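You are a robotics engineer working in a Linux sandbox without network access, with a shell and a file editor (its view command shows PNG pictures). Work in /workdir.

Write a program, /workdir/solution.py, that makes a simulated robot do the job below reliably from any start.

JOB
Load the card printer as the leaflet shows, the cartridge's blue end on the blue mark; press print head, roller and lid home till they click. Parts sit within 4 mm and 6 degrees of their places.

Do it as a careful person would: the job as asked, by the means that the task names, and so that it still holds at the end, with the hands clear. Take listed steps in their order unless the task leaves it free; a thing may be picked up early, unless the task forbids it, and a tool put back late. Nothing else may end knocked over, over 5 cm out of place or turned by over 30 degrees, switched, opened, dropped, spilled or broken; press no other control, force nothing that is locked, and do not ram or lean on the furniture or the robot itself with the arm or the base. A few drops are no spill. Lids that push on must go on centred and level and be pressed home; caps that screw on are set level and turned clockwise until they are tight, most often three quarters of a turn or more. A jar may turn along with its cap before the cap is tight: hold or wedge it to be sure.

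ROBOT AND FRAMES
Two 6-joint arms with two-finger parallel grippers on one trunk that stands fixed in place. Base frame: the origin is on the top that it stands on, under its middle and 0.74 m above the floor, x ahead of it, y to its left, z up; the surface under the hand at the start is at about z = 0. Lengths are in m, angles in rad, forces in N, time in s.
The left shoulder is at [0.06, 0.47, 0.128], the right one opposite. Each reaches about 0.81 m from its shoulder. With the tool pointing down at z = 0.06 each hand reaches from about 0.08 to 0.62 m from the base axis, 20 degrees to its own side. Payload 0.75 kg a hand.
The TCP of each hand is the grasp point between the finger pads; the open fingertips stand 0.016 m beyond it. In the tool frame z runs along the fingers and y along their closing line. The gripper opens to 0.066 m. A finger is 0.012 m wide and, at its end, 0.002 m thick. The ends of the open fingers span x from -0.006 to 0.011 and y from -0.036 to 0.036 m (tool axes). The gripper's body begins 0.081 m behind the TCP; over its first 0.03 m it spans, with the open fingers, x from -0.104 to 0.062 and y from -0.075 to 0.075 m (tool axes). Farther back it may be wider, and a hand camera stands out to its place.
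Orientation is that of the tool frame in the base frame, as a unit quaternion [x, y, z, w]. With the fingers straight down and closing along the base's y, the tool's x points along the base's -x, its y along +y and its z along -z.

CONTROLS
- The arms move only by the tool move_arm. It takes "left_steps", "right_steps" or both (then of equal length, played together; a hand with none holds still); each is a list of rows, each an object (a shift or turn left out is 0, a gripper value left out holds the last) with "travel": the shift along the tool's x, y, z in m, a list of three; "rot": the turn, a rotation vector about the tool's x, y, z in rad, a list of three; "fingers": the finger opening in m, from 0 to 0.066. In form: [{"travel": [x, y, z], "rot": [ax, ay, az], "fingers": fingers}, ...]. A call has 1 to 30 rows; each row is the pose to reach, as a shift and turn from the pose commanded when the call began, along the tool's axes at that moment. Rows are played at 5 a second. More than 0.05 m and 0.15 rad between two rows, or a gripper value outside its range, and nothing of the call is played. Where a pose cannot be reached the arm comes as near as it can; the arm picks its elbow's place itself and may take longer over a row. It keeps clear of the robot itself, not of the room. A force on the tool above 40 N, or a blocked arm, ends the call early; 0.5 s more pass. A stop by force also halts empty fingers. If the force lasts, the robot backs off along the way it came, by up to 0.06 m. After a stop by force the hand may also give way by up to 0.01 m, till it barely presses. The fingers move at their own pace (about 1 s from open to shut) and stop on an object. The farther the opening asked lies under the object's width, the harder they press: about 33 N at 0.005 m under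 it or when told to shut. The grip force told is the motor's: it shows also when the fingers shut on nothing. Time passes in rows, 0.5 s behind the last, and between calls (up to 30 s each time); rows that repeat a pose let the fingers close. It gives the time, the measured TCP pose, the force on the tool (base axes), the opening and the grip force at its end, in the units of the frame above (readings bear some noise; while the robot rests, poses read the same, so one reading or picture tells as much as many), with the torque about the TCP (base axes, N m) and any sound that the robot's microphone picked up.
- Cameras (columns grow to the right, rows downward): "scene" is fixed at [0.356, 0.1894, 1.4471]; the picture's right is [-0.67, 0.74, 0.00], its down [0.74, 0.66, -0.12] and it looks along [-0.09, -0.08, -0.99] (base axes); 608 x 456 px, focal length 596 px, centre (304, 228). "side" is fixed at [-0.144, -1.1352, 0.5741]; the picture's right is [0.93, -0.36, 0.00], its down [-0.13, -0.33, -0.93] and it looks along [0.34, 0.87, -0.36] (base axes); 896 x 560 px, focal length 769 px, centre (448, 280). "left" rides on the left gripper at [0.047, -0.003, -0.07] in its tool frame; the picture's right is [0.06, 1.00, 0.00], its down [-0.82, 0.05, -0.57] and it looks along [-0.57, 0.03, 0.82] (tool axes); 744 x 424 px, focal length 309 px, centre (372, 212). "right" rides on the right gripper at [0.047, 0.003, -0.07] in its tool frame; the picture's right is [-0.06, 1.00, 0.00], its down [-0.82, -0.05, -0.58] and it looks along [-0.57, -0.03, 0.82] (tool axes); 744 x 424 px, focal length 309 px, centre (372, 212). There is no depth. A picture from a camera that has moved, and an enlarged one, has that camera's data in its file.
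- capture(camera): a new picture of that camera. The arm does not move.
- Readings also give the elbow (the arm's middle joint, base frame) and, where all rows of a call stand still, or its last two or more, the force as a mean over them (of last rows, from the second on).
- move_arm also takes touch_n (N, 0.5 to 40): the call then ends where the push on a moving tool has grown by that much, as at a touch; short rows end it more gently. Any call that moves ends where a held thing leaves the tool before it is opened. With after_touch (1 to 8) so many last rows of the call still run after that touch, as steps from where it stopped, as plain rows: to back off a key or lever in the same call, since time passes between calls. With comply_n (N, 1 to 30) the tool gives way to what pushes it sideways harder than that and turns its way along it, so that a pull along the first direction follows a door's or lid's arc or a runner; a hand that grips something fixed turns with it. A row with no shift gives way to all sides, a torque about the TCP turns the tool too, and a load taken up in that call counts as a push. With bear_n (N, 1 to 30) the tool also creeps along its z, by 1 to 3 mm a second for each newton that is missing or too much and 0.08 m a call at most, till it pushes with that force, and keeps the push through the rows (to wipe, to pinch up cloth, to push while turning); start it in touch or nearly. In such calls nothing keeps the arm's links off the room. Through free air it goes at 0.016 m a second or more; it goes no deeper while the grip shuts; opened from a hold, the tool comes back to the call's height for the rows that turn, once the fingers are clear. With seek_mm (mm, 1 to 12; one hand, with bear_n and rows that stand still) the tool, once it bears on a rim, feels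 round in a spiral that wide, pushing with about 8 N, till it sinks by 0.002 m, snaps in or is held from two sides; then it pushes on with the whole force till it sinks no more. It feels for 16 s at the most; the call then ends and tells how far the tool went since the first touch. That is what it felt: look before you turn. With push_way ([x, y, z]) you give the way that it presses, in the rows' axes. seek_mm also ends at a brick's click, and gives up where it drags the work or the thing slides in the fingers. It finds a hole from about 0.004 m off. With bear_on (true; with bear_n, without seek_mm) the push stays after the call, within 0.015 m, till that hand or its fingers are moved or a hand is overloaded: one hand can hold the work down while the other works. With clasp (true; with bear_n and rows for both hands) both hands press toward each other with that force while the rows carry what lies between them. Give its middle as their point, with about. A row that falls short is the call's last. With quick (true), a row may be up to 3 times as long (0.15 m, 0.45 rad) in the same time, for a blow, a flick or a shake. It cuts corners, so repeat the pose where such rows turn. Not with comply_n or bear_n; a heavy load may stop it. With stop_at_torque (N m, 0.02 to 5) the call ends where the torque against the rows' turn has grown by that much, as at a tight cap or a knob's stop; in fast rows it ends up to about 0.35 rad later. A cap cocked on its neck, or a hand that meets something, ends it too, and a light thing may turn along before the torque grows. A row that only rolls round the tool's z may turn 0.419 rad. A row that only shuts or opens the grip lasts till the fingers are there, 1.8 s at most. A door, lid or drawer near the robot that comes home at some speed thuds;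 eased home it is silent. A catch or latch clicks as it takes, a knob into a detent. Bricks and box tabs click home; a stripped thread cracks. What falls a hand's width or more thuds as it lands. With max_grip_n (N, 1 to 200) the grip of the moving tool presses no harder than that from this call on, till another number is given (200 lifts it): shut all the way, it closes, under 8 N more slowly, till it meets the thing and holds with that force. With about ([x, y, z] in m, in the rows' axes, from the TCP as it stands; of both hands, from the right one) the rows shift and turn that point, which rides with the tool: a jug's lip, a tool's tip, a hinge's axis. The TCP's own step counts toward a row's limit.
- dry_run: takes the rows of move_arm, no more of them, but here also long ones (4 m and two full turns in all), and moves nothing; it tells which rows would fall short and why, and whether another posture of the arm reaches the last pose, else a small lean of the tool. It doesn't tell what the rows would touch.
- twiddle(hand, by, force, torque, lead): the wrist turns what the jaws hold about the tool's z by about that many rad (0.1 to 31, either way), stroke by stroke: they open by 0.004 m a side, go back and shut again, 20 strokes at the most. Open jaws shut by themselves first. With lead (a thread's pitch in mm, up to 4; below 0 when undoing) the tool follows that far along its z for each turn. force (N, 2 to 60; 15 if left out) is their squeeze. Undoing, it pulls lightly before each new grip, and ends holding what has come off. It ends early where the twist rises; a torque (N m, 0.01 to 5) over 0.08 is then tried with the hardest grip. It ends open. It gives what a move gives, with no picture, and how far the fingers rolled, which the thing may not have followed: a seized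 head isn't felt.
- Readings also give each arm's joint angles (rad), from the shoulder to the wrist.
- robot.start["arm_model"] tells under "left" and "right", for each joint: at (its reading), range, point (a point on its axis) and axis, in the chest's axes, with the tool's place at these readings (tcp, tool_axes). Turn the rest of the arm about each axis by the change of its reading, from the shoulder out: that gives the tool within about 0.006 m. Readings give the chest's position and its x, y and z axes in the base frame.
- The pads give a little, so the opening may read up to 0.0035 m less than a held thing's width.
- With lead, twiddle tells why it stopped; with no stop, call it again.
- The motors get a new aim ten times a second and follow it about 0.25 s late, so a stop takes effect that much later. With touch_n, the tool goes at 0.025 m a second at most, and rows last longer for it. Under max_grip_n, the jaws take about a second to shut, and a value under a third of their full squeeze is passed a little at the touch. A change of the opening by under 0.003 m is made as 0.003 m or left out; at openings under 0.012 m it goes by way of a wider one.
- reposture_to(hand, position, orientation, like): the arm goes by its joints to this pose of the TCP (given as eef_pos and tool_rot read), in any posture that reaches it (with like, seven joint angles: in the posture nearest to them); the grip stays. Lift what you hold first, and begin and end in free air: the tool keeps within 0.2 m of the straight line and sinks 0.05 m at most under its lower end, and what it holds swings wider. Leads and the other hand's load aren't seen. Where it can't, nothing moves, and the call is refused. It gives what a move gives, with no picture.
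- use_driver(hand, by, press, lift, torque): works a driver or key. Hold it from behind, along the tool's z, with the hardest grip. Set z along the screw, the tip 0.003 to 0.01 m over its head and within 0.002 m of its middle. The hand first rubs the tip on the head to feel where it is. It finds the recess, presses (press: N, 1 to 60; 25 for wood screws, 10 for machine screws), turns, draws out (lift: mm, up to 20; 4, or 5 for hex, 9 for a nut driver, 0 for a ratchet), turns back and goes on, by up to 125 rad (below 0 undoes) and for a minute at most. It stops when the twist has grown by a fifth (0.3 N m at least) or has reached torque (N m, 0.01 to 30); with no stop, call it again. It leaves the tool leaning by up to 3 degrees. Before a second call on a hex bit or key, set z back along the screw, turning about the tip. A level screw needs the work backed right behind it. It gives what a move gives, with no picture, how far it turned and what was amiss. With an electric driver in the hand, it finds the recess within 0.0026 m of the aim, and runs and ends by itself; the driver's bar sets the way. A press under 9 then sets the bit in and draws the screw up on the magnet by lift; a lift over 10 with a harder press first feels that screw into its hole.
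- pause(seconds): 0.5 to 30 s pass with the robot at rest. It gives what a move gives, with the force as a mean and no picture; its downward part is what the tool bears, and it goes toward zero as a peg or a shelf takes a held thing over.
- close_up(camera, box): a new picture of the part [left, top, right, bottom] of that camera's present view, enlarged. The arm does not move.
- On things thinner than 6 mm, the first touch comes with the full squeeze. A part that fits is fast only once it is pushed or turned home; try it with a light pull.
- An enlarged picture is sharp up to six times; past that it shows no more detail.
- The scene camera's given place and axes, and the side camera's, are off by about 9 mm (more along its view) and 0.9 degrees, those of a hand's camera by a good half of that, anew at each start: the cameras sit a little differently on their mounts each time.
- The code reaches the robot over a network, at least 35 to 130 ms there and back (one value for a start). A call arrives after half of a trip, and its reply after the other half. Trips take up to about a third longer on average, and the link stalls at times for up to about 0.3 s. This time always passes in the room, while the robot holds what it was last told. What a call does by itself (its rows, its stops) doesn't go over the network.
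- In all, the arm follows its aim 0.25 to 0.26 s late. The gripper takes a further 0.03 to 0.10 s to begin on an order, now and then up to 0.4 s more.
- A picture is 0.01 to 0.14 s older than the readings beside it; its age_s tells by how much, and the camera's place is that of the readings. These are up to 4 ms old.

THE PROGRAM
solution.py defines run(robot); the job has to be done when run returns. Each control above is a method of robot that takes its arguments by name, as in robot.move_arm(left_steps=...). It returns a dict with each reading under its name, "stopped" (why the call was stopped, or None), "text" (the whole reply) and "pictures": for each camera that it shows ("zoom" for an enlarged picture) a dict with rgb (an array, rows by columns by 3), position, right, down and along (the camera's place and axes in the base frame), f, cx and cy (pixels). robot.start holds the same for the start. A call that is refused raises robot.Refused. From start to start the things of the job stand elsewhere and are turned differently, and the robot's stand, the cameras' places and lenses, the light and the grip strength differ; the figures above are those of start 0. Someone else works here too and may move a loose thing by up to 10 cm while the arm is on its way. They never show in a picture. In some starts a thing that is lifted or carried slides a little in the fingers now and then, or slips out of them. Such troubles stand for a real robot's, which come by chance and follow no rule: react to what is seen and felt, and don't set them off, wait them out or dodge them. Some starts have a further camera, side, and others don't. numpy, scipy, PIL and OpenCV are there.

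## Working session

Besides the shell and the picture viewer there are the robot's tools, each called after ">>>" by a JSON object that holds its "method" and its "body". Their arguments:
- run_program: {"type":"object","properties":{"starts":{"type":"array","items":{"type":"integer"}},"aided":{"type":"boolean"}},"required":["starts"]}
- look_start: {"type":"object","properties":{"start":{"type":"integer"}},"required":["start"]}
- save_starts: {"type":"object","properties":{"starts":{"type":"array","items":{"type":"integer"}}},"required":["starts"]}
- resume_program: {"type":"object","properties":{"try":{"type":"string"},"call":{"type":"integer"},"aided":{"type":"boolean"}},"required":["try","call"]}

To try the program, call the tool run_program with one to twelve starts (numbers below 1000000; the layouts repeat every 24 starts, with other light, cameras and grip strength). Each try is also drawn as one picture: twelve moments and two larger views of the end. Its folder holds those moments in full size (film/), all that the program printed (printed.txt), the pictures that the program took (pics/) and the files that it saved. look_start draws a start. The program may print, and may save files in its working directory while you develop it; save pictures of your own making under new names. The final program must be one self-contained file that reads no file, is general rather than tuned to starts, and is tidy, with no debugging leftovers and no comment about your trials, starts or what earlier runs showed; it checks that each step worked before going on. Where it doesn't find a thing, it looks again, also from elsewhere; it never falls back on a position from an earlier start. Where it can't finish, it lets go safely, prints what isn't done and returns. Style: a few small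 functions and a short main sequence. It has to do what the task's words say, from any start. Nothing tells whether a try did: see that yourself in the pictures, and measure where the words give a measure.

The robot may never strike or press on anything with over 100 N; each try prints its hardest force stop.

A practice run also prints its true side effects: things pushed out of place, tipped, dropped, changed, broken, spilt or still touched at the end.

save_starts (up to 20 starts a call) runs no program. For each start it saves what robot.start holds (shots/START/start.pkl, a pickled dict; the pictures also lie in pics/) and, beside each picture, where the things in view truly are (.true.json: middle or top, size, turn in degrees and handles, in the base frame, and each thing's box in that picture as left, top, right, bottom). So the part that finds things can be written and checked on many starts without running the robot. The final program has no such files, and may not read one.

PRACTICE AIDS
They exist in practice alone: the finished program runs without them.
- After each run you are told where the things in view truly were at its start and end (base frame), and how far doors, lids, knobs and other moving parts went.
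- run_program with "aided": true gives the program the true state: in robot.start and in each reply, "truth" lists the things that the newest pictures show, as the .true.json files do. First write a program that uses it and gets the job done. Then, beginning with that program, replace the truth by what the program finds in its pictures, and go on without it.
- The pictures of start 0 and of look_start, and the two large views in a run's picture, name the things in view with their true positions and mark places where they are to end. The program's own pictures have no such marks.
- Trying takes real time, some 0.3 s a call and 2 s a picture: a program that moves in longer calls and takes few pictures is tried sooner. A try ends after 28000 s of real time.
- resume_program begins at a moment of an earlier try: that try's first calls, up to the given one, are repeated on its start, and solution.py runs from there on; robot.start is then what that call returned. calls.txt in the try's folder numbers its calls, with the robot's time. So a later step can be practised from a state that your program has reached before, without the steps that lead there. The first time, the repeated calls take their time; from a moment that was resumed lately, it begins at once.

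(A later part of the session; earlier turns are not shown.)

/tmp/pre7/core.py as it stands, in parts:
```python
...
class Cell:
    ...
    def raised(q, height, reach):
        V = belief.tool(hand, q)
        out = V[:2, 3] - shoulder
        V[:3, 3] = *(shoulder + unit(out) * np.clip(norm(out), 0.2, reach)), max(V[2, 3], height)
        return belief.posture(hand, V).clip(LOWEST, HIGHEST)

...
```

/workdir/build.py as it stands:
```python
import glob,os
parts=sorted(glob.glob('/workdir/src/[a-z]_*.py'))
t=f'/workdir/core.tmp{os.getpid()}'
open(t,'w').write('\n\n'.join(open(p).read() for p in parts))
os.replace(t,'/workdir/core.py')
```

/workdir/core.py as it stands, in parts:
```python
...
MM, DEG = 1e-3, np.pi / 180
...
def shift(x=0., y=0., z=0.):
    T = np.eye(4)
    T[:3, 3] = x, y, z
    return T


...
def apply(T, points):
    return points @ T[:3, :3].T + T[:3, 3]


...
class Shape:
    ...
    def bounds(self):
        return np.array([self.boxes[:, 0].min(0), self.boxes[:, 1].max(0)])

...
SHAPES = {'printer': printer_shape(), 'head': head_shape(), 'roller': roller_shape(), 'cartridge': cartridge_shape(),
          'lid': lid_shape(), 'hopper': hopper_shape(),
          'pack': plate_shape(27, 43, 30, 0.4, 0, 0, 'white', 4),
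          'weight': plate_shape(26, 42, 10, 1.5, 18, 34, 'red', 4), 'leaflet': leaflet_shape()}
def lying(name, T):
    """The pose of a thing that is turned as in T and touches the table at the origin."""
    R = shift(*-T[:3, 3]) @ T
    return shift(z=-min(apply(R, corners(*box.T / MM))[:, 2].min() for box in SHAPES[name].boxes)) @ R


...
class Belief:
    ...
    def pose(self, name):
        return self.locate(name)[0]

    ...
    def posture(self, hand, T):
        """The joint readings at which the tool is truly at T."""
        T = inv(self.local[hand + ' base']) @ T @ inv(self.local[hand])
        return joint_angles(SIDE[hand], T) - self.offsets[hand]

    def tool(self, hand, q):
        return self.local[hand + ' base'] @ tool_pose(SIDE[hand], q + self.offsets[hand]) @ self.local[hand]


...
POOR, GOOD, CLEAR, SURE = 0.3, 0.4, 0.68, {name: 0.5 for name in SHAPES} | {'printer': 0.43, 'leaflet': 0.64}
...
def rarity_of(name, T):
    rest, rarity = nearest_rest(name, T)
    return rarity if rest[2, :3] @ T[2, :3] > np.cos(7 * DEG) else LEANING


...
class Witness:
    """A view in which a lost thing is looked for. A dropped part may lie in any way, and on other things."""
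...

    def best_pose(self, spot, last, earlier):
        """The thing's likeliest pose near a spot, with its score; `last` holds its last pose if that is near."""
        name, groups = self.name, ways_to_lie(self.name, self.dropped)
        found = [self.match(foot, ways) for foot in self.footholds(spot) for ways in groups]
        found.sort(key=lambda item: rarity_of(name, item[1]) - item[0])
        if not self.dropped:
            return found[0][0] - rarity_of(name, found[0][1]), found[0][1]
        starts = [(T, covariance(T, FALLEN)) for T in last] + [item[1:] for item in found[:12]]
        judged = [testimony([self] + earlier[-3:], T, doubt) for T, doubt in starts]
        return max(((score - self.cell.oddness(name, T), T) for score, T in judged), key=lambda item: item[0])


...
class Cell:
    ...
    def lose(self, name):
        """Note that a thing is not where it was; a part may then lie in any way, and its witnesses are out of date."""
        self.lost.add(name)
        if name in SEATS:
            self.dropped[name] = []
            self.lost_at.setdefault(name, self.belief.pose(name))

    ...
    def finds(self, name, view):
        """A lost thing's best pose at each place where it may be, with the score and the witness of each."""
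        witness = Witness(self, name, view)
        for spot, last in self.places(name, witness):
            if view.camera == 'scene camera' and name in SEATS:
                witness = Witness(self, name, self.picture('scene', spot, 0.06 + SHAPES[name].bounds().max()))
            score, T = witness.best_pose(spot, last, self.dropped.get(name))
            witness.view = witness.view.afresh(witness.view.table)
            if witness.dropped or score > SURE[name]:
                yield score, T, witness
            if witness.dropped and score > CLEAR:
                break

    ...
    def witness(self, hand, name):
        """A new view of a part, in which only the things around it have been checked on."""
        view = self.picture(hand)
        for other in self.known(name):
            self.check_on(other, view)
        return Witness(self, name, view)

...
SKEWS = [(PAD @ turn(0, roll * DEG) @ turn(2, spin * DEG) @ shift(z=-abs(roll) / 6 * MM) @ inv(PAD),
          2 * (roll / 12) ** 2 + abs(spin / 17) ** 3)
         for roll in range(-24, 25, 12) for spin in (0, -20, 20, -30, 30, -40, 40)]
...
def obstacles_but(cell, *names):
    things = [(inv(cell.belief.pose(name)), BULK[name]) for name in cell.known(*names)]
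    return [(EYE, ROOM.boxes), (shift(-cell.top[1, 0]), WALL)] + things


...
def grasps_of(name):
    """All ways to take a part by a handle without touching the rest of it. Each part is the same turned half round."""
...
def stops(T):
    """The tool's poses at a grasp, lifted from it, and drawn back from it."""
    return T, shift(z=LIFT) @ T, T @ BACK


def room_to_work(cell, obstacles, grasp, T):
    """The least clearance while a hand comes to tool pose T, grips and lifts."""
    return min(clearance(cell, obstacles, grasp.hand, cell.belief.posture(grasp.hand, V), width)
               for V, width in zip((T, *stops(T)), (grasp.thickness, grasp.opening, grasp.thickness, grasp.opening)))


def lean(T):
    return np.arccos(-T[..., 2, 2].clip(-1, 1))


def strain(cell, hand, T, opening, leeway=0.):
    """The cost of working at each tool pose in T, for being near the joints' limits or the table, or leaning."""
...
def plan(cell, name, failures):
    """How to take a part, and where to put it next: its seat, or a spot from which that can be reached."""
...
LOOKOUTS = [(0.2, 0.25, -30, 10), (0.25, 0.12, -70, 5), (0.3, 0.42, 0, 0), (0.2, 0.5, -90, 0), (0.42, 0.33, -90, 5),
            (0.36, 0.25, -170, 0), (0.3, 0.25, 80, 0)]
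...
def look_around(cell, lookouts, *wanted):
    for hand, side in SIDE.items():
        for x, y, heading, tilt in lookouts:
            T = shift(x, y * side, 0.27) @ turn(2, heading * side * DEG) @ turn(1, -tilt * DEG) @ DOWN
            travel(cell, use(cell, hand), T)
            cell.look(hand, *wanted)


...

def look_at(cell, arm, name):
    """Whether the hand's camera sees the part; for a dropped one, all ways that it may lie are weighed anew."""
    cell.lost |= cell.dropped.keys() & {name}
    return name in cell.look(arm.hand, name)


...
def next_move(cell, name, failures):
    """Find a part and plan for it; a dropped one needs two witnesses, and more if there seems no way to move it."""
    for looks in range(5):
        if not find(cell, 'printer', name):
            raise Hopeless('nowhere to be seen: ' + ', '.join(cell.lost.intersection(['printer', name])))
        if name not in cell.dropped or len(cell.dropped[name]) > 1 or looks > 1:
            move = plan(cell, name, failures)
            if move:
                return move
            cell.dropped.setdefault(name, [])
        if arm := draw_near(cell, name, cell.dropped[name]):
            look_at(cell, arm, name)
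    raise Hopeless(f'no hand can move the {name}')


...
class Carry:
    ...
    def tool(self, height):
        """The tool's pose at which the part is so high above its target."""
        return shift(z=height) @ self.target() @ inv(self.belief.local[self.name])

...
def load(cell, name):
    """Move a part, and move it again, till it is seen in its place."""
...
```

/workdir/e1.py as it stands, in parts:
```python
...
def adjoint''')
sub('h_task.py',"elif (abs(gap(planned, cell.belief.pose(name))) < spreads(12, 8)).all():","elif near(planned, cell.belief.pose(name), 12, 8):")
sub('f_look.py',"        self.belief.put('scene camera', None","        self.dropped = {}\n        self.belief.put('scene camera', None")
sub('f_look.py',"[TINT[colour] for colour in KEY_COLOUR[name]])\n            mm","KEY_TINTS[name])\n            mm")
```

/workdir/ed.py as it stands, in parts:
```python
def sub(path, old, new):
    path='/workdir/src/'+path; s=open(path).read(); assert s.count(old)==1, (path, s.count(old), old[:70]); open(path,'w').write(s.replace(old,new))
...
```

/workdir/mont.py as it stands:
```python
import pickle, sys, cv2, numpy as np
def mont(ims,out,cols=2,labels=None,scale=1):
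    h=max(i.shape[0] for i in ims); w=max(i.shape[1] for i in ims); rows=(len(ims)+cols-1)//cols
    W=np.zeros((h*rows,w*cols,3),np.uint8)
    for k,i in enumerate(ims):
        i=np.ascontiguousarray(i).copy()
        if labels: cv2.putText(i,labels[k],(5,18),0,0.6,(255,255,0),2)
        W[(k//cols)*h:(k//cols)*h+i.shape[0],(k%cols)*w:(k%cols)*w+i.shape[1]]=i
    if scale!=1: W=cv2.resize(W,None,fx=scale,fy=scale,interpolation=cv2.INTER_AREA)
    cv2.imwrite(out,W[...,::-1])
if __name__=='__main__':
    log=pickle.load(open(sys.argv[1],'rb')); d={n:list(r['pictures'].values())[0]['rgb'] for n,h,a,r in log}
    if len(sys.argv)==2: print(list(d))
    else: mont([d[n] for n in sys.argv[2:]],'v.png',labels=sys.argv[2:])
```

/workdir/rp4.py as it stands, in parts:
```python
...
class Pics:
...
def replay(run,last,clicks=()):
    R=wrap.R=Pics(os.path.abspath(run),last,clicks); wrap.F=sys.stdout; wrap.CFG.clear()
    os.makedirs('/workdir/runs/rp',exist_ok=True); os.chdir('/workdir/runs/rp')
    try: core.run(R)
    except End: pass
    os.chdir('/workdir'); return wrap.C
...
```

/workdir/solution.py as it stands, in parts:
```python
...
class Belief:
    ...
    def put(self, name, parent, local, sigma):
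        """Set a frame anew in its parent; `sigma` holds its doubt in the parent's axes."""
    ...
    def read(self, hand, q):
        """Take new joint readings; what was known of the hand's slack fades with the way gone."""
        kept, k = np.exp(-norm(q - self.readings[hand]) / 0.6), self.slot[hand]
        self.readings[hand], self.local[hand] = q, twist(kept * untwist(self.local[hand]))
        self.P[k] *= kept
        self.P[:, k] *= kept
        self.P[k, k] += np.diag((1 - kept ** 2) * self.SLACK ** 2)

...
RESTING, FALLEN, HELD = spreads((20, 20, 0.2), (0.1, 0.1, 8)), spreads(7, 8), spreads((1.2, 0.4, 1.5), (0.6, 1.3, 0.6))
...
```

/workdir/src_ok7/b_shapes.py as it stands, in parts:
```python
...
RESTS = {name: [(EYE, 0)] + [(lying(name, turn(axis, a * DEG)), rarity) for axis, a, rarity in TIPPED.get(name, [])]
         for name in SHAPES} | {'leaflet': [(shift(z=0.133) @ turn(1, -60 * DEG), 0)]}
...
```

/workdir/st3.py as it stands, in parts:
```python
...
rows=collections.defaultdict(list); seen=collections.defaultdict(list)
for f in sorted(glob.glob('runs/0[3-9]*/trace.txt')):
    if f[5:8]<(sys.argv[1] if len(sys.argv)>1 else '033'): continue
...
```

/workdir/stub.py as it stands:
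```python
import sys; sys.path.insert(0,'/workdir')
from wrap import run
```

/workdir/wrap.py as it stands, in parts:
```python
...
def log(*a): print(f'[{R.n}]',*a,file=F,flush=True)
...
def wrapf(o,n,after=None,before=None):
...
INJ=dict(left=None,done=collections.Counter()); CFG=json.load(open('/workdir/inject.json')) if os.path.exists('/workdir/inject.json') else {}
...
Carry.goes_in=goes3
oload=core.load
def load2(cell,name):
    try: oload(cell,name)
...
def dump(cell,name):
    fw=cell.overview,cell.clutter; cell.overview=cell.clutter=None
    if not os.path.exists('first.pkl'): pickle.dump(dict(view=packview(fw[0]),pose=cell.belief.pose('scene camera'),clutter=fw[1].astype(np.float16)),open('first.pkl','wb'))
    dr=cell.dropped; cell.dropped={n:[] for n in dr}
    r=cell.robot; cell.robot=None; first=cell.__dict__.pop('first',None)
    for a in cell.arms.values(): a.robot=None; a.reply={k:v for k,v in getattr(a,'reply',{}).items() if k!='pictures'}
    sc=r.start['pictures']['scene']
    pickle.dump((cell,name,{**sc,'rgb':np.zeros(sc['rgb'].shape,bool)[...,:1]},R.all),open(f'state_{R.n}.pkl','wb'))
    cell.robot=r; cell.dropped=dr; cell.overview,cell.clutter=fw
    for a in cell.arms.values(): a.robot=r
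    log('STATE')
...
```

```bash
cd /workdir && cat src/a_geometry.py; grep -n "ROOM" -A8 src/b_shapes.py | head -40
```

```text
"""Load the card printer: print head, roller, cartridge, lid, hopper, card pack, weight."""
import collections
import contextlib
import functools
import itertools
import re

import cv2
import numpy as np
from numpy.linalg import inv, norm
from scipy.spatial.transform import Rotation

MM, DEG = 1e-3, np.pi / 180
EYE = np.eye(4)


# ---------------------------------------------------------------- poses and kinematics

def shift(x=0., y=0., z=0.):
    T = np.eye(4)
    T[:3, 3] = x, y, z
    return T


def turn(axis, angle):
    i, j = (axis + 1) % 3, (axis + 2) % 3
    T = np.eye(4)
    T[i, i] = T[j, j] = np.cos(angle)
    T[j, i] = np.sin(angle)
    T[i, j] = -T[j, i]
    return T


def circle(radius):
    return [shift(radius * np.cos(a), radius * np.sin(a)) for a in np.arange(9) * np.pi / 4]


def twist(x):
    T = shift(*x[:3])
    T[:3, :3] = Rotation.from_rotvec(x[3:]).as_matrix()
    return T


def untwist(T):
    return np.r_[T[:3, 3], Rotation.from_matrix(T[:3, :3]).as_rotvec()]


def gap(A, B):
    """Shift and turn, in base axes, that take pose A to pose B."""
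    return np.r_[B[:3, 3] - A[:3, 3], untwist(B @ inv(A))[3:]]


def moved(T, x):
    return shift(*T[:3, 3]) @ twist(x) @ shift(*-T[:3, 3]) @ T


def between(A, B, share):
    return moved(A, gap(A, B) * share)


def spreads(mm, degrees):
    """Three shifts and three turns, from one figure for all or one for each."""
    return np.r_[np.ones(3) * mm * MM, np.ones(3) * degrees * DEG]


def near(A, B, mm, degrees):
    return (abs(gap(A, B)) < spreads(mm, degrees)).all()


def adjoint(T):
    R = T[:3, :3]
    return np.block([[R, np.cross(T[:3, 3], R.T).T], [np.zeros((3, 3)), R]])


def apply(T, points):
    return points @ T[:3, :3].T + T[:3, 3]


def unit(v):
    return v / (norm(v, axis=-1, keepdims=True) + 1e-12)


SIDE = {'left': 1, 'right': -1}
DOWN = turn(1, np.pi)
FLANGE = shift(0.1997) @ turn(1, np.pi / 2)
LOWEST = np.array([-1.0, -1.6, 0.6, -1.9, 0.3, -2.9])
HIGHEST = np.array([2.0, 1.12, 2.85, 1.9, 2.1, 2.9])


def links(side, q):
    steps = (shift(0.06, 0.47 * side, 0.128) @ turn(2, -side * q[0]), turn(1, q[1]),
             shift(0.06, 0, 0.3) @ turn(1, q[2] - np.pi / 2), shift(0.2) @ turn(0, -side * q[3]),
             shift(0.1) @ turn(1, q[4]), turn(0, -side * q[5]), FLANGE)
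    return list(itertools.accumulate(steps, np.matmul))


def tool_pose(side, q):
    return links(side, q)[-1]


def jacobian(side, q):
    """How the joints shift and turn the tool, in base axes about the base's origin."""
    frames = links(side, q)
    axes = np.array([F[:3, k] * (1 if k == 1 else -side) for F, k in zip(frames, (2, 1, 1, 0, 1, 0))])
    return np.vstack([np.cross([F[:3, 3] for F in frames[:6]], axes).T, axes.T])


def joint_angles(side, T):
    """The elbow-up posture for each tool pose in T; a stretched arm where it is too far."""
    F = np.moveaxis(T @ inv(FLANGE), (-2, -1), (0, 1))
    x, y, z = F[0, 3] - 0.06, F[1, 3] - 0.47 * side, F[2, 3] - 0.128
    upper, crook = np.hypot(0.06, 0.3), np.arctan2(0.06, 0.3)
    bend = np.arccos(np.clip((x * x + y * y + z * z - upper ** 2 - 0.09) / (0.6 * upper), -1, 1))
    waist, elbow = np.arctan2(y, x), bend + crook
    shoulder = np.arctan2(np.hypot(x, y), z) - np.arctan2(0.3 * np.sin(bend), upper + 0.3 * np.cos(bend)) - crook
    out, across = np.cos(waist) * F[0] + np.sin(waist) * F[1], np.cos(waist) * F[1] - np.sin(waist) * F[0]
    c, s = np.sin(shoulder + elbow), -np.cos(shoulder + elbow)
    along, up = c * out - s * F[2], s * out + c * F[2]
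    return np.stack([-side * waist, shoulder, elbow, -side * np.arctan2(across[0], -up[0]),
                     np.arccos(np.clip(along[0], -1, 1)), -side * np.arctan2(along[1], along[2])], -1)


def corners(x, y, z):
    return MM * np.array(list(itertools.product(x, y, z)), float)


def wedge(*ends):
    """Eight corners of a piece of finger from its two ends: z, x and y of the inner side, x and y of the outer."""
    return MM * np.array([(x, y, z) for z, *sides in ends for xs, y in (sides[:2], sides[2:]) for x in xs])


PAD = shift(3.5 * MM, 0, 13 * MM)
KNUCKLE, ROOT = (-36, (-20, 27), 5, (-12, 19), 24.5), (-52, (-25, 32), 2, (-17, 24), 27)
FINGER = [wedge((15.7, (-1.5, 8.5), 0, (-1.5, 8.5), 2), KNUCKLE), wedge(KNUCKLE, ROOT),
          wedge(ROOT, (-78, (-25, 30), 2, (-17, 22), 27))]
FINGER_IN_VIEW = FINGER[:2] + [corners((-25, 24), (14, 36), (-80, -42))]
HAND = [corners((-21, 21), (-75, 75), (-106, -78)), corners((20, 63), (-15, 15), (-102, -77)),
        corners((-112, -20), (-28, 28), (-145, -93)), corners((-32, 32), (-38, 38), (-230, -100))]
LIMBS = [(0, corners((-75, 75), (-75, 75), (-128, 25))), (1, corners((-25, 45), (-30, 30), (0, 325))),
         (2, corners((-30, 290), (-35, 35), (-28, 28)))]


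def finger_pieces(width, pieces=FINGER):
    return [(piece + [0, width / 2, 0]) * [1, g, 1] for piece in pieces for g in (-1, 1)]


def arm_pieces(side, q, width):
    """The whole arm as convex pieces of eight corners."""
    frames = links(side, q)
    return ([apply(frames[-1], piece) for piece in finger_pieces(width) + HAND]
            + [apply(frames[i], piece) for i, piece in LIMBS])
247:ROOM = room_shape()
248-
249-
250-def twins(name, T):
251-    """The poses in which a thing is the same as at T: each part but the cartridge can be turned half round."""
252-    return [T] if name in ('cartridge', 'printer', 'leaflet') else [T, T @ turn(2, np.pi)]
253-
254-
255-def ways_to_lie(name, dropped):
```

```bash
cd /workdir && cat mc1.py mc2.py mc3.py mc4.py; cat probe_dry.py; ls runs/rp | head -50; python3 - <<'E'
import pickle,json
s=pickle.load(open('shots/563838/start.pkl','rb'))
for j in s['arm_model']['left']['joints'] if 'joints' in s['arm_model']['left'] else [s['arm_model']['left']]: print(j)
E
```

```text
"""Monte Carlo: a part is moved by up to 10 cm; is there any first pick?  -> mc_K.pkl"""
from t5 import *
def fill(c,name):
    for n,seat in SEATS.items():
        if n==name: break
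        c.belief.put(n,None,c.belief.pose(seat.holder)@seat.pose,spreads(1,1))
def best_room(c,name,enough=.45):
    here=c.belief.pose(name); ob=obstacles_but(c,name); S=np.array([s for s,_ in SKEWS]); items=[]
    G=grasps_of(name)
    for key in {(g.hand,g.opening) for g in G}:
        gs=[g for g in G if (g.hand,g.opening)==key]
        T=np.array([here@g.tool@S for g in gs]).reshape(-1,4,4)
        cost=strain(c,key[0],T,key[1])+np.array([np.array(g.skews)+g.cost for g in gs]).ravel()
        items+=[(cost[k],gs[k//len(S)],T[k]) for k in np.flatnonzero(np.isfinite(cost))]
    items.sort(key=lambda i:i[0]); best=-9
    for cost,g,T in items:
        best=max(best,room_to_work(c,ob,g,T))
        if best>enough: break
    return best,len(items)
def cell_of(s):
    c=tcell(s)
    if 'leaflet' in c.lost:
        P=c.belief.pose('printer'); c.belief.put('leaflet',None,P@shift(.23)@RESTS['leaflet'][0][0],spreads(1,1)); c.lost.discard('leaflet')
    c.top=np.array([[-.06,-.6],[c.belief.pose('printer')[0,3]+.39,.6]])
    return c
if __name__=='__main__':
    k=int(sys.argv[1]); rng=np.random.default_rng(k); out=[]
    for s in range(k,24,2):
        c=cell_of(s)
        if c.lost: print(s,'missing',c.lost); continue
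        for name in SEATS:
            fill(c,name); T0=c.belief.pose(name); ob=obstacles_but(c,name); pts=cloud(box_corners(SHAPES[name]),.008); n=0
            while n<12:
                a=rng.uniform(0,6.28); r=rng.uniform(.025,.1); T=moved(T0,np.r_[r*np.cos(a),r*np.sin(a),0,0,0,rng.uniform(-.3,.3)])
                p=apply(T,pts)
                if distances(ob,p).min()<.006 or (p[:,:2]<c.top[0]).any() or (p[:,:2]>c.top[1]).any(): continue
                n+=1; c.belief.put(name,None,T,spreads(1,1)); room,m=best_room(c,name); out.append((s,name,T,room,m))
                if room<.3: print(s,name,T[:2,3]-[c.belief.pose('printer')[0,3],0],T[:2,3],f'room {room:.2f} of {m}',flush=True)
    pickle.dump(out,open(f'mc_{k}.pkl','wb'))
from mc1 import *
cases=[x for k in (0,1) for x in pickle.load(open(f'mc_{k}.pkl','rb')) if x[3]<.3]
cases.append((8,'head',shift(.466,-.023,0)@turn(2,-28*DEG)@centred('head',RESTS['head'][2][0]),0,0))
def mk(roll,spin): return PAD@turn(0,roll*DEG)@turn(2,spin*DEG)@shift(z=-abs(roll)/6*MM)@inv(PAD)
if __name__=='__main__':
  RS=[(r,s) for r in range(-36,37,12) for s in range(-60,61,15)]; W=np.array([mk(*x) for x in RS]); ex=np.array([abs(r)/6+abs(s)/12 for r,s in RS])
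  for s,name,T,room,m in cases[int(sys.argv[1])::2]:
    c=cell_of(s); fill(c,name); c.belief.put(name,None,T,spreads(1,1)); ob=obstacles_but(c,name); t=time.time(); P=[]
    for g in grasps_of(name):
        picks=g.tool@W; costs=strain(c,g.hand,T@picks,g.opening)+ex+g.cost
        P+=[(costs[k],g,picks[k],RS[k]) for k in np.flatnonzero(np.isfinite(costs))]
    P.sort(key=lambda i:i[0]); n=0; print(s,name,T[:2,3],len(P),'best_room',best_room(c,name))
    for i,(cost,g,pick,rs) in enumerate(P):
        own=min(distances([(pick,BULK[name])],pts,.003).min() for pts,_ in hand_cloud(round(g.opening/MM),None,.004)[:2])
        if own<.0019: continue
        r=room_to_work(c,ob,g,T@pick)
        if r>.25:
            print(f'    #{i} cost {cost:.1f} {g.hand} {g.thickness*1e3:.0f} {rs} lean {lean(T@pick)/DEG:.0f} room {r:.2f} {time.time()-t:.0f}s',flush=True); n+=1
            if r>.6 or n>6: break
from mc1 import *
import cand_c
cases=[x for k in (0,1) for x in pickle.load(open(f'mc_{k}.pkl','rb')) if x[3]<.3]
cases.append((8,'head',shift(.466,-.023,0)@turn(2,-28*DEG)@centred('head',RESTS['head'][2][0]),0,0))
class A:
    def line(s,T,*a,**k): print('        pull',T[:2,3]*1e3)
def show(c,name,m,t):
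    if m is None: return print('    none')
    T=c.belief.pose(name)@m.pick
    print(f'    {m.grasp.hand} {m.grasp.thickness*1e3:.0f} skew',(untwist(inv(m.grasp.tool)@m.pick)*U)[3:].round(),f'lean {lean(T)/DEG:.0f} room {room_to_work(c,obstacles_but(c,name),m.grasp,T):.2f}','seat' if m.last else m.goal[:2,3],f'{time.time()-t:.0f}s',flush=True)
for s,name,T,room,m in cases[int(sys.argv[1])::2]:
    c=cell_of(s); fill(c,name); c.belief.put(name,None,T,spreads(1,1)); print(s,name,T[:2,3]*1e3)
    t=time.time(); m=plan(c,name,[]); show(c,name,m,t)
    if m:
        a=A(); a.grasp=m.grasp; a.hand=m.grasp.hand; a.width=m.grasp.thickness+.005; print('        from',(T@m.pick)[:2,3]*1e3); pull_clear(c,a,name,T@m.pick)
        t=time.time(); show(c,name,plan(c,name,[]),t)
from mc1 import *
import cand_c
same=0; tt=np.zeros(2)
for s in range(int(sys.argv[1]),24,2):
    c=cell_of(s)
    for name in SEATS:
        fill(c,name); ms=[]
        for i,mod in enumerate((cand_c,core)):
            t=time.time(); ms.append(mod.plan(c,name,[])); tt[i]+=time.time()-t
        a,b=ms
        if np.allclose(a.pick,b.pick) and np.allclose(a.goal,b.goal): same+=1
        else: print(s,name,[(m.grasp.hand,m.grasp.thickness,(untwist(inv(m.grasp.tool)@m.pick)*U)[3:].round(),round(float(room_to_work(c,obstacles_but(c,name),m.grasp,c.belief.pose(name)@m.pick)),2),m.last) for m in ms],flush=True)
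    print(s,'same',same,tt,flush=True)
from dev import *
def run(robot):
    cell=Cell(robot); park(cell,*cell.arms.values()); rng=np.random.default_rng(0); out=[]
    for hand in ('left','right'):
        arm=cell.arms[hand]; side=SIDE[hand]; n=0
        while n<(700 if hand=='left' else 200):
            r=rng.uniform(.11,.24); a=rng.uniform(-115,40)*DEG*side; z=rng.choice([.02,.03,.03,.09])
            T=shift(.06+r*np.cos(a),.47*side+r*np.sin(a),z)@turn(2,rng.uniform(-np.pi,np.pi))@turn(1,rng.choice([0,0,10,20,30,50])*DEG*rng.choice([-1,1]))@DOWN
            q=joint_angles(side,T)
            if (q<LOWEST).any() or (q>HIGHEST).any(): continue
            n+=1; qa=joint_angles(side,shift(z=.1)@T)
            back=inv(tool_pose(side,arm.aim)); path=list(np.linspace(arm.aim,qa,7)[1:])+[q]
            rows=[dict(travel=list(x[:3]),rot=list(x[3:])) for x in (untwist(back@tool_pose(side,p)) for p in path)]
            try: a=robot.dry_run(**{hand+'_steps':rows}); t=a['text']
            except robot.Refused as e: t='REFUSED '+str(e)
            if n<3: print(a.keys(),t[:600])
            out.append((hand,q,t))
    pickle.dump(out,open('dry.pkl','wb'))
b358.pkl
first.pkl
o001.jpg
o002.jpg
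o003.jpg
o004.jpg
o005.jpg
o006.jpg
o007.jpg
o008.jpg
o009.jpg
o010.jpg
o011.jpg
o012.jpg
o013.jpg
o014.jpg
o015.jpg
o016.jpg
o017.jpg
o018.jpg
o019.jpg
o020.jpg
o021.jpg
o022.jpg
o023.jpg
o024.jpg
o025.jpg
o026.jpg
o027.jpg
o028.jpg
o029.jpg
o030.jpg
o031.jpg
o032.jpg
o033.jpg
o034.jpg
o035.jpg
o036.jpg
o037.jpg
o038.jpg
state_151.pkl
state_168.pkl
state_38.pkl
state_39.pkl
state_45.pkl
state_46.pkl
state_65.pkl
state_67.pkl
{'at': [0.69953, 0.09599, 0.0, 1.41529, -0.00175, 1.65195, 0.69656], 'range': [[-3.05433, 3.05433], [-1.81514, 1.22173], [0.0, 0.0], [0.03491, 3.10669], [-3.05433, 3.05433], [-1.8326, 2.19911], [-3.05433, 3.05433]], 'point': [[0.06, 0.47, -0.048], [0.06, 0.47, 0.0], [0.06, 0.47, 0.0], [0.1273, 0.4133, 0.293], [0.2801, 0.2848, 0.3049], [0.3565, 0.2205, 0.3108], [0.3549, 0.2221, 0.2061]], 'axis': [[0.0, 0.0, -1.0], [0.6439, 0.7651, 0.0], [0.0, 0.0, 0.0], [0.6439, 0.7651, 0.0], [-0.7638, 0.6427, -0.0595], [0.6438, 0.7652, 0.0017], [0.0154, -0.0152, 0.9998]], 'slides': [False, False, False, False, False, False, False], 'tcp': [0.3535, 0.2235, 0.1111], 'tool_axes': [[-0.9999, 0.002, 0.0146], [0.0022, 0.9999, 0.0152], [-0.0146, 0.0152, -0.9998]]}
```

```bash
cd /workdir && cat > np1.py <<'E'
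from rp4 import *
c=replay('runs/060_start563838',128)
c.robot=None
for a in c.arms.values(): a.robot=None
c.overview=c.clutter=None; c.dropped={}; c.__dict__.pop('first',None)
pickle.dump(c,open('np1.pkl','wb'))
E
python3 np1.py >/dev/null 2>&1; cat > np2.py <<'E'
from dev import *
c=pickle.load(open('np1.pkl','rb')); name='head'; here=c.belief.pose(name); ob=obstacles_but(c,name)
np.set_printoptions(precision=3,suppress=True,linewidth=170)
print(here, rarity_of(name,here), c.belief.offsets, c.belief.local['left base'][:3,3], c.top)
for r,x in RESTS[name]: print(r[2],x)
S=np.array([s for s,_ in SKEWS]); items=[]
for g in grasps_of(name):
    T=here@g.tool@S; cost=strain(c,g.hand,T,g.opening)
    items+=[(cost[k]+SKEWS[k][1],k,g,T[k]) for k in np.flatnonzero(np.isfinite(cost))]
items.sort(key=lambda i:i[0]); print(len(items))
for cost,k,g,T in items[:25]:
    print(f'{cost:.1f} skew {k} {g.hand} {g.thickness*1e3:.0f} lean {lean(T)/DEG:.0f} room {room_to_work(c,ob,g,T):.2f}',c.belief.posture(g.hand,T),c.belief.posture(g.hand,np.array(stops(T)))[1:,2])
E
python3 np2.py; sed -n 225,247p src/b_shapes.py; ls -d runs/*/dry.pkl
```

```text
[[-0.194  0.966 -0.172  0.167]
 [ 0.173 -0.139 -0.975  0.289]
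 [-0.966 -0.219 -0.14  -0.07 ]
 [ 0.     0.     0.     1.   ]] 0.08 {'left': array([ 0.007,  0.002, -0.002,  0.   ,  0.007, -0.031]), 'right': array([-0.007, -0.005, -0.004,  0.038, -0.004,  0.077])} [-0.002  0.001  0.   ] [[-0.064 -0.672]
 [ 0.74   0.552]]
[0. 0. 1. 0.] 0
[-1.     0.     0.     0.012] 0
[-0.956  0.    -0.292  0.014] 0.03
[0.   1.   0.   0.03] 0.06
[ 0.     0.731 -0.682  0.03 ] 0.06
[ 0.     0.    -1.     0.029] 0.06
0


def centred(name, T):
    """Pose T shifted so that the thing's middle is over the origin."""
    return shift(*-apply(T, SHAPES[name].bounds().mean(0))[:2]) @ T


# How a part may rest other than upright: the axis that it is turned about, by how much, and how rare that is.
USUAL, STEADY, SHAKY, LEANING = 0.03, 0.04, 0.06, 0.08
TIPPED = {'head': [(1, 90, 0), (1, 107, USUAL), (0, 90, SHAKY), (0, 133, SHAKY), (0, 180, SHAKY)],
          'roller': [(1, 90, 0), (1, 100, SHAKY), (0, 90, STEADY), (0, 131, SHAKY), (0, 180, SHAKY)],
          'cartridge': [(axis, g * a, rarity) for g in (-1, 1)
                        for axis, a, rarity in ((1, 90, STEADY), (0, 90, STEADY), (1, 135, SHAKY), (0, 158, SHAKY))],
          'lid': [(1, 90, STEADY), (1, 159, SHAKY), (0, 180, SHAKY)],
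          'hopper': [(1, 90, STEADY), (0, 90, STEADY), (0, 180, SHAKY)], 'pack': [(1, 90, STEADY), (0, 90, STEADY)],
          'weight': [(1, 130, STEADY), (0, 135, STEADY), (1, 90, SHAKY), (0, 90, SHAKY), (0, 180, SHAKY)]}
RESTS = {name: [(EYE, 0)] + [(lying(name, turn(axis, a * DEG)), rarity) for axis, a, rarity in TIPPED.get(name, [])]
         for name in SHAPES} | {'leaflet': [(shift(z=0.133) @ turn(1, -60 * DEG), 0)]}
KEY_COLOUR = {'printer': [], 'leaflet': [], 'lid': ['slate'], 'cartridge': ['blue', 'orange'], 'weight': ['red'],
              'roller': ['yellow'], 'head': ['green'], 'pack': ['white'], 'hopper': ['grey', 'white']}
KEY_TINTS = {name: [TINT[colour] for colour in colours] for name, colours in KEY_COLOUR.items()}
SMALL = 'head', 'roller'
ROOM = room_shape()
runs/020_start2/dry.pkl
runs/032_start23/dry.pkl
```

```bash
cd /workdir; grep -n -A7 "^def lying" core.py; cat > np3.py <<'E'
from dev import *
import glob
rows=collections.defaultdict(list)
for f in sorted(glob.glob('runs/0[3-9]*/seen.pkl')):
    if f[5:8]<'033': continue
    best={}
    for s in pickle.load(open(f,'rb')):
        k=s['k'],s['name']
        if k not in best or s['score']>best[k]['score']: best[k]={a:s[a] for a in('score','T','true','name')}|{'cam':s['view']['cam']}
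    for s in best.values():
        if s['score']>GOOD and s['true']:
            n,T=s['name'],s['T']; e=(apply(T,SHAPES[n].bounds().mean(0))-s['true']['centre'])*1e3
            rows['scene' in s['cam'],n].append(int(round(e[2])))
for k in sorted(rows): print('scene' if k[0] else 'hand ',k[1],sorted(rows[k]))
E
python3 np3.py; grep -H "MOVED" runs/0[3-9]*/trace.txt | awk '$4>15' | sed 's/runs\///;s/\/trace.txt//' | awk '{printf "%s %s %s; ",$1,$3,$4}' | cut -c1-3500
```

```text
374:def lying(name, T):
375-    """The pose of a thing that is turned as in T and touches the table at the origin."""
376-    R = shift(*-T[:3, 3]) @ T
377-    return shift(z=-min(apply(R, corners(*box.T / MM))[:, 2].min() for box in SHAPES[name].boxes)) @ R
378-
379-
380-def centred(name, T):
381-    """Pose T shifted so that the thing's middle is over the origin."""
hand  cartridge [-93, 0, 0, 0, 0, 0, 1, 1, 1, 1, 1, 1, 1, 2, 2, 2, 3]
hand  head [-24, -5, -5, -4, -4, -3, -3, -3, -3, -3, -2, -2, -2, -2, -2, -2, -2, -2, -2, -2, -2, -2, -2, -2, -2, -2, -2, -2, -2, -2, -2, -1, -1, -1, -1, -1, -1, -1, -1, -1, -1, -1, -1, -1, -1, -1, -1, -1, -1, -1, -1, -1, -1, -1, -1, -1, -1, -1, -1, -1, -1, -1, -1, -1, -1, -1, -1, -1, -1, -1, -1, -1, -1, -1, -1, 0, 0, 0, 0, 0, 0, 0, 0, 0, 0, 0, 0, 0, 0, 0, 0, 0, 0, 0, 0, 0, 0, 0, 0, 0, 0, 0, 0, 0, 0, 0, 0, 0, 1, 1, 1, 1, 1, 1, 1, 1, 1, 1, 1, 2, 81]
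hand  hopper [-17, 0, 1, 1, 1, 1, 1, 1, 1, 1, 2, 2, 2, 2, 3, 3, 3, 4]
hand  lid [-5, -4, -3, -1, -1, -1, -1, -1, -1, 0, 0, 0, 0, 0, 0, 0, 0, 0, 1, 1, 1]
hand  pack [-2, -1, -1, -1, -1, -1, -1, 0, 0, 0, 0, 0, 0, 0, 0, 0, 0, 0, 0, 0, 0, 0, 0, 0, 0, 0, 0, 0, 0, 0, 0, 0, 0, 0, 0, 0, 0, 0, 0, 0, 0, 0, 0, 0, 0, 1, 1, 1, 1, 1, 1, 1, 1, 1, 2, 2, 2, 3]
hand  roller [0, 0, 0, 1, 1, 1, 1, 1, 1, 1]
hand  weight [-88, -27, -22, -22, -10, -4, -4, -3, -3, -3, -3, -2, -2, -2, -2, -1, -1, -1, -1, -1, -1, -1, -1, -1, -1, -1]
scene cartridge [-1, 0, 2, 2, 3, 3, 3, 3]
scene head [-47, -38, -30, -20, -19, -14, -5, -5, -4, -4, -4, -3, -3, -2, -1, -1, 0, 0, 2, 3, 6]
scene hopper [-46, -25, -8, -7, 0, 1, 1, 2, 3, 4, 7]
scene lid [-37, -14, -2, -2, -1, 0, 2, 5]
scene pack [-20, -19, -19, -16, -15, -14, -12, -5, -4, -4, -4, -3, -3, -3, -1, -1, 0, 0, 0, 0, 0, 1, 1, 1, 3, 7, 65]
scene roller [-8, -1, 0, 0, 13]
scene weight [-22, -21, -13, -10, -10, -10, -6]
030_start21:[169] cartridge 57; 030_start93:[269] hopper 74; 033_start4:[31] head 53; 033_start47:[262] hopper 32; 033_start47:[263] hopper 26; 034_start37:[35] head 31; 034_start37:[36] head 25; 034_start37:[37] head 43; 034_start38:[32] head 76; 034_start39:[276] lid 74; 034_start41:[122] roller 70; 036_start97:[246] hopper 93; 037_start103:[113] roller 55; 037_start103:[115] roller 18; 037_start104:[89] head 81; 037_start105:[211] lid 99; 037_start106:[207] lid 58; 038_start111:[230] lid 58; 038_start112:[214] lid 57; 038_start113:[34] head 60; 038_start113:[36] head 27; 038_start116:[62] cartridge 54; 040_start426734:[548] weight 52; 040_start491901:[274] lid 93; 040_start525520:[362] weight 53; 040_start525520:[369] weight 20; 040_start647358:[62] head 39; 040_start647358:[63] head 20; 041_start19620:[76] head 78; 041_start19620:[78] head 20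; 041_start214095:[121] roller 60; 041_start389938:[33] head 50; 042_start426734:[296] pack 56; 044_start426734:[292] pack 23; 045_start281860:[138] roller 65; 045_start302307:[31] head 62; 045_start302307:[32] head 28; 045_start802798:[91] cartridge 99; 045_start882083:[332] weight 62; 046_start208412:[255] lid 81; 046_start623450:[240] hopper 84; 049_start622539:[210] lid 63; 051_start949280:[44] head 22; 051_start949280:[45] head 27; 051_start949280:[46] head 24; 058_start139487:[35] head 37; 058_start426734:[426] pack 24; 058_start426734:[427] pack 25; 058_start426734:[428] pack 23; 058_start980958:[127] hopper 96; 
```

```bash
cd /workdir && cp -r src src_ok8 && python3 - <<'E'
from ed import *
sub('f_look.py','''    def best_pose(self, spot, last, earlier):''','''    def raised(self, T):
        """Pose T, drawn towards the camera if it is sunk into the table: one view tells little about distance."""
        sight, sunk = self.pose[:3, 3] - T[:3, 3], lying(self.name, T)[2, 3] - T[2, 3]
        return shift(*sight * sunk / sight[2]) @ T if sunk > 8 * MM else T

    def best_pose(self, spot, last, earlier):''')
sub('f_look.py','yield score, T, witness','yield score, witness.raised(T), witness')
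sub('h_task.py','''            look_at(cell, arm, name)
    raise Hopeless''','''            look_at(cell, arm, name)
        elif looks > 1:
            cell.lose(name)
            look_around(cell, [LOOKOUTS[looks - 2]], name)
    raise Hopeless''')
sub('h_task.py','for looks in range(5):','for looks in range(7):')
E
python3 -c "import dev"; timeout 550 python3 rp4.py runs/060_start563838 128 2>&1 | tail -6 | cut -c1-230; grep -n -A22 "^def next_move" core.py
```

```text
[45] TROUBLE in pick_up : the head has gone
[45] STATE
[45] RECOVER
[45]   touch push 0.0 lag (0.0 -0.0 0.0 -0.0 -0.0 -0.0) F (0 0 0)
[45]   grip 46 -> 46.0 0N
[45] STATE
1639:def next_move(cell, name, failures):
1640-    """Find a part and plan for it; a dropped one needs two witnesses, and more if there seems no way to move it."""
1641-    for looks in range(7):
1642-        if not find(cell, 'printer', name):
1643-            raise Hopeless('nowhere to be seen: ' + ', '.join(cell.lost.intersection(['printer', name])))
1644-        if name not in cell.dropped or len(cell.dropped[name]) > 1 or looks > 1:
1645-            move = plan(cell, name, failures)
1646-            if move:
1647-                return move
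1648-            cell.dropped.setdefault(name, [])
1649-        if arm := draw_near(cell, name, cell.dropped[name]):
1650-            look_at(cell, arm, name)
1651-        elif looks > 1:
1652-            cell.lose(name)
1653-            look_around(cell, [LOOKOUTS[looks - 2]], name)
1654-    raise Hopeless(f'no hand can move the {name}')
1655-
1656-
1657-def reach_for(cell, name, failures):
1658-    """Bring a hand over a part, till it is seen where the plan has it and nothing else has been moved."""
1659-    for attempt in range(5):
1660-        move = next_move(cell, name, failures)
1661-        arm, planned, lost = use(cell, move.grasp.hand), cell.belief.pose(name), set(cell.lost)
```

```bash
cd /workdir && cat > np4.py <<'E'
from rp4 import *
import rp4
o=Pics.__init__
def init(s,*a): o(s,*a); s.files+=[s.files[-1]]*3
Pics.__init__=init
r0=Witness.raised
def r1(w,T):
    U_=r0(w,T)
    if U_ is not T: print('   raised',w.name,T[:3,3].round(3),U_[:3,3].round(3))
    return U_
Witness.raised=r1
c=replay('runs/060_start563838',128)
print(apply(c.belief.pose('head'),SHAPES['head'].bounds().mean(0)), c.belief.pose('head')[2].round(2)); core.plan(c,'head',[])
E
timeout 550 python3 np4.py 2>&1 | cut -c1-200
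```

```text
   raised weight [ 0.26  0.2  -0.01] [0.26 0.2  0.  ]
[23]  look1 scene ?pri56 ?pri28 ?pri25 ?pri28 pri55/2 ?lea72 ?lea42 ?lea72 ?lea37 lea73/6 ?hea61 ?rol76 ?car71 ?car72 ?lid64 ?lid25 ?lid23 ?hop25 ?hop58 ?hop42 ?pac80 ?pac42 ?pac31 ?wei77 pac80/0 wei7
[26]  look2 left pri48/2 rol70/1 car67/1 hop64/0 pac76/1 wei79/1 
[28]  look3 left pri58/1 rol67/1 car68/1 lid71/4 hop51/0 
[32]  look4 right pri53/6 hea69/1 rol72/3 lid66/23 hop64/7 
[35]  look5 right pri55/6 car67/1 hop61/1 pac71/0 wei80/1 
[38]  look6 scene pri56/0 hea65/1 rol62/0 car73/0 lid69/0 hop62/0 pac80/0 wei79/1 lea67/1 
[39] STATE
[39] PLAN head left 28  lean 30>44 (0.14 0.21) > (0.53 0.42) tilt 16 t=0
[39]   grip 66 -> 66.0 0N
[42]  look7 left hea69/0 rol78/3 pac70/3 wei62/3 
[42] PICK_UP
[42]   grip 46 -> 46.0 0N
[45]  look8 left hea!15/3 rol78/3 pac59/2 wei59/1 
[45] TROUBLE in pick_up : the head has gone
[45] STATE
[45] RECOVER
[45]   touch push 0.0 lag (0.0 -0.0 0.0 -0.0 -0.0 -0.0) F (0 0 0)
[45]   grip 46 -> 46.0 0N
[45] STATE
[52]  look9 scene pri56/0 rol61/0 car73/0 lid69/0 hop62/0 pac79/0 wei79/1 lea67/1 ?hea66d0 ?hea-8d0 ?hea-8d0 ?hea37d0 hea63/1 
[52] DRAW_NEAR
[52]   grip 66 -> 66.0 0N
[0.14 0.27 0.01] [-0.96  0.   -0.29  0.01]
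[52] PLAN head left 28  lean 27>10 (0.14 0.28) > (0.53 0.40) tilt 90 t=0
```

```bash
cd /workdir && python3 - <<'E'
from dev import *
c=pickle.load(open('np1.pkl','rb')); T=c.belief.pose('head'); mid=SHAPES['head'].bounds().mean(0)
w=Witness.__new__(Witness); w.name='head'; w.pose=c.belief.pose('scene camera')
print('before',apply(T,mid).round(3).tolist(),'after',apply(w.raised(T),mid).round(3).tolist(),'true [0.147, 0.269, 0.010]')
s=open('wrap.py').read()
s=s.replace('oload=core.load\n','''def b_next(c,n,f):
    if INJ['done']['sink'+n] or n in c.lost: return
    INJ['done']['sink'+n]+=1
    if random.random()<CFG.get('sink',0): log('INJECT sink',n); c.belief.put(n,None,shift(.02,.02,-.12)@c.belief.pose(n),FALLEN/2)
wrapf(core,'next_move',None,b_next)
r0=Witness.raised
def r1(w,T):
    V=r0(w,T)
    if V is not T: SC.append(f'^{(V[2,3]-T[2,3])*1e3:.0f}')
    return V
Witness.raised=r1
oload=core.load
''')
open('wrap.py','w').write(s)
E
echo '{"cap":6000,"sink":0.25,"p":0.25,"table":1,"range":[0.1,0.5]}' > inject.json; cp stub.py solution.py; python3 -c "import wrap"
```

```text
before [0.165, 0.275, -0.072] after [0.141, 0.267, 0.017] true [0.147, 0.269, 0.010]
```

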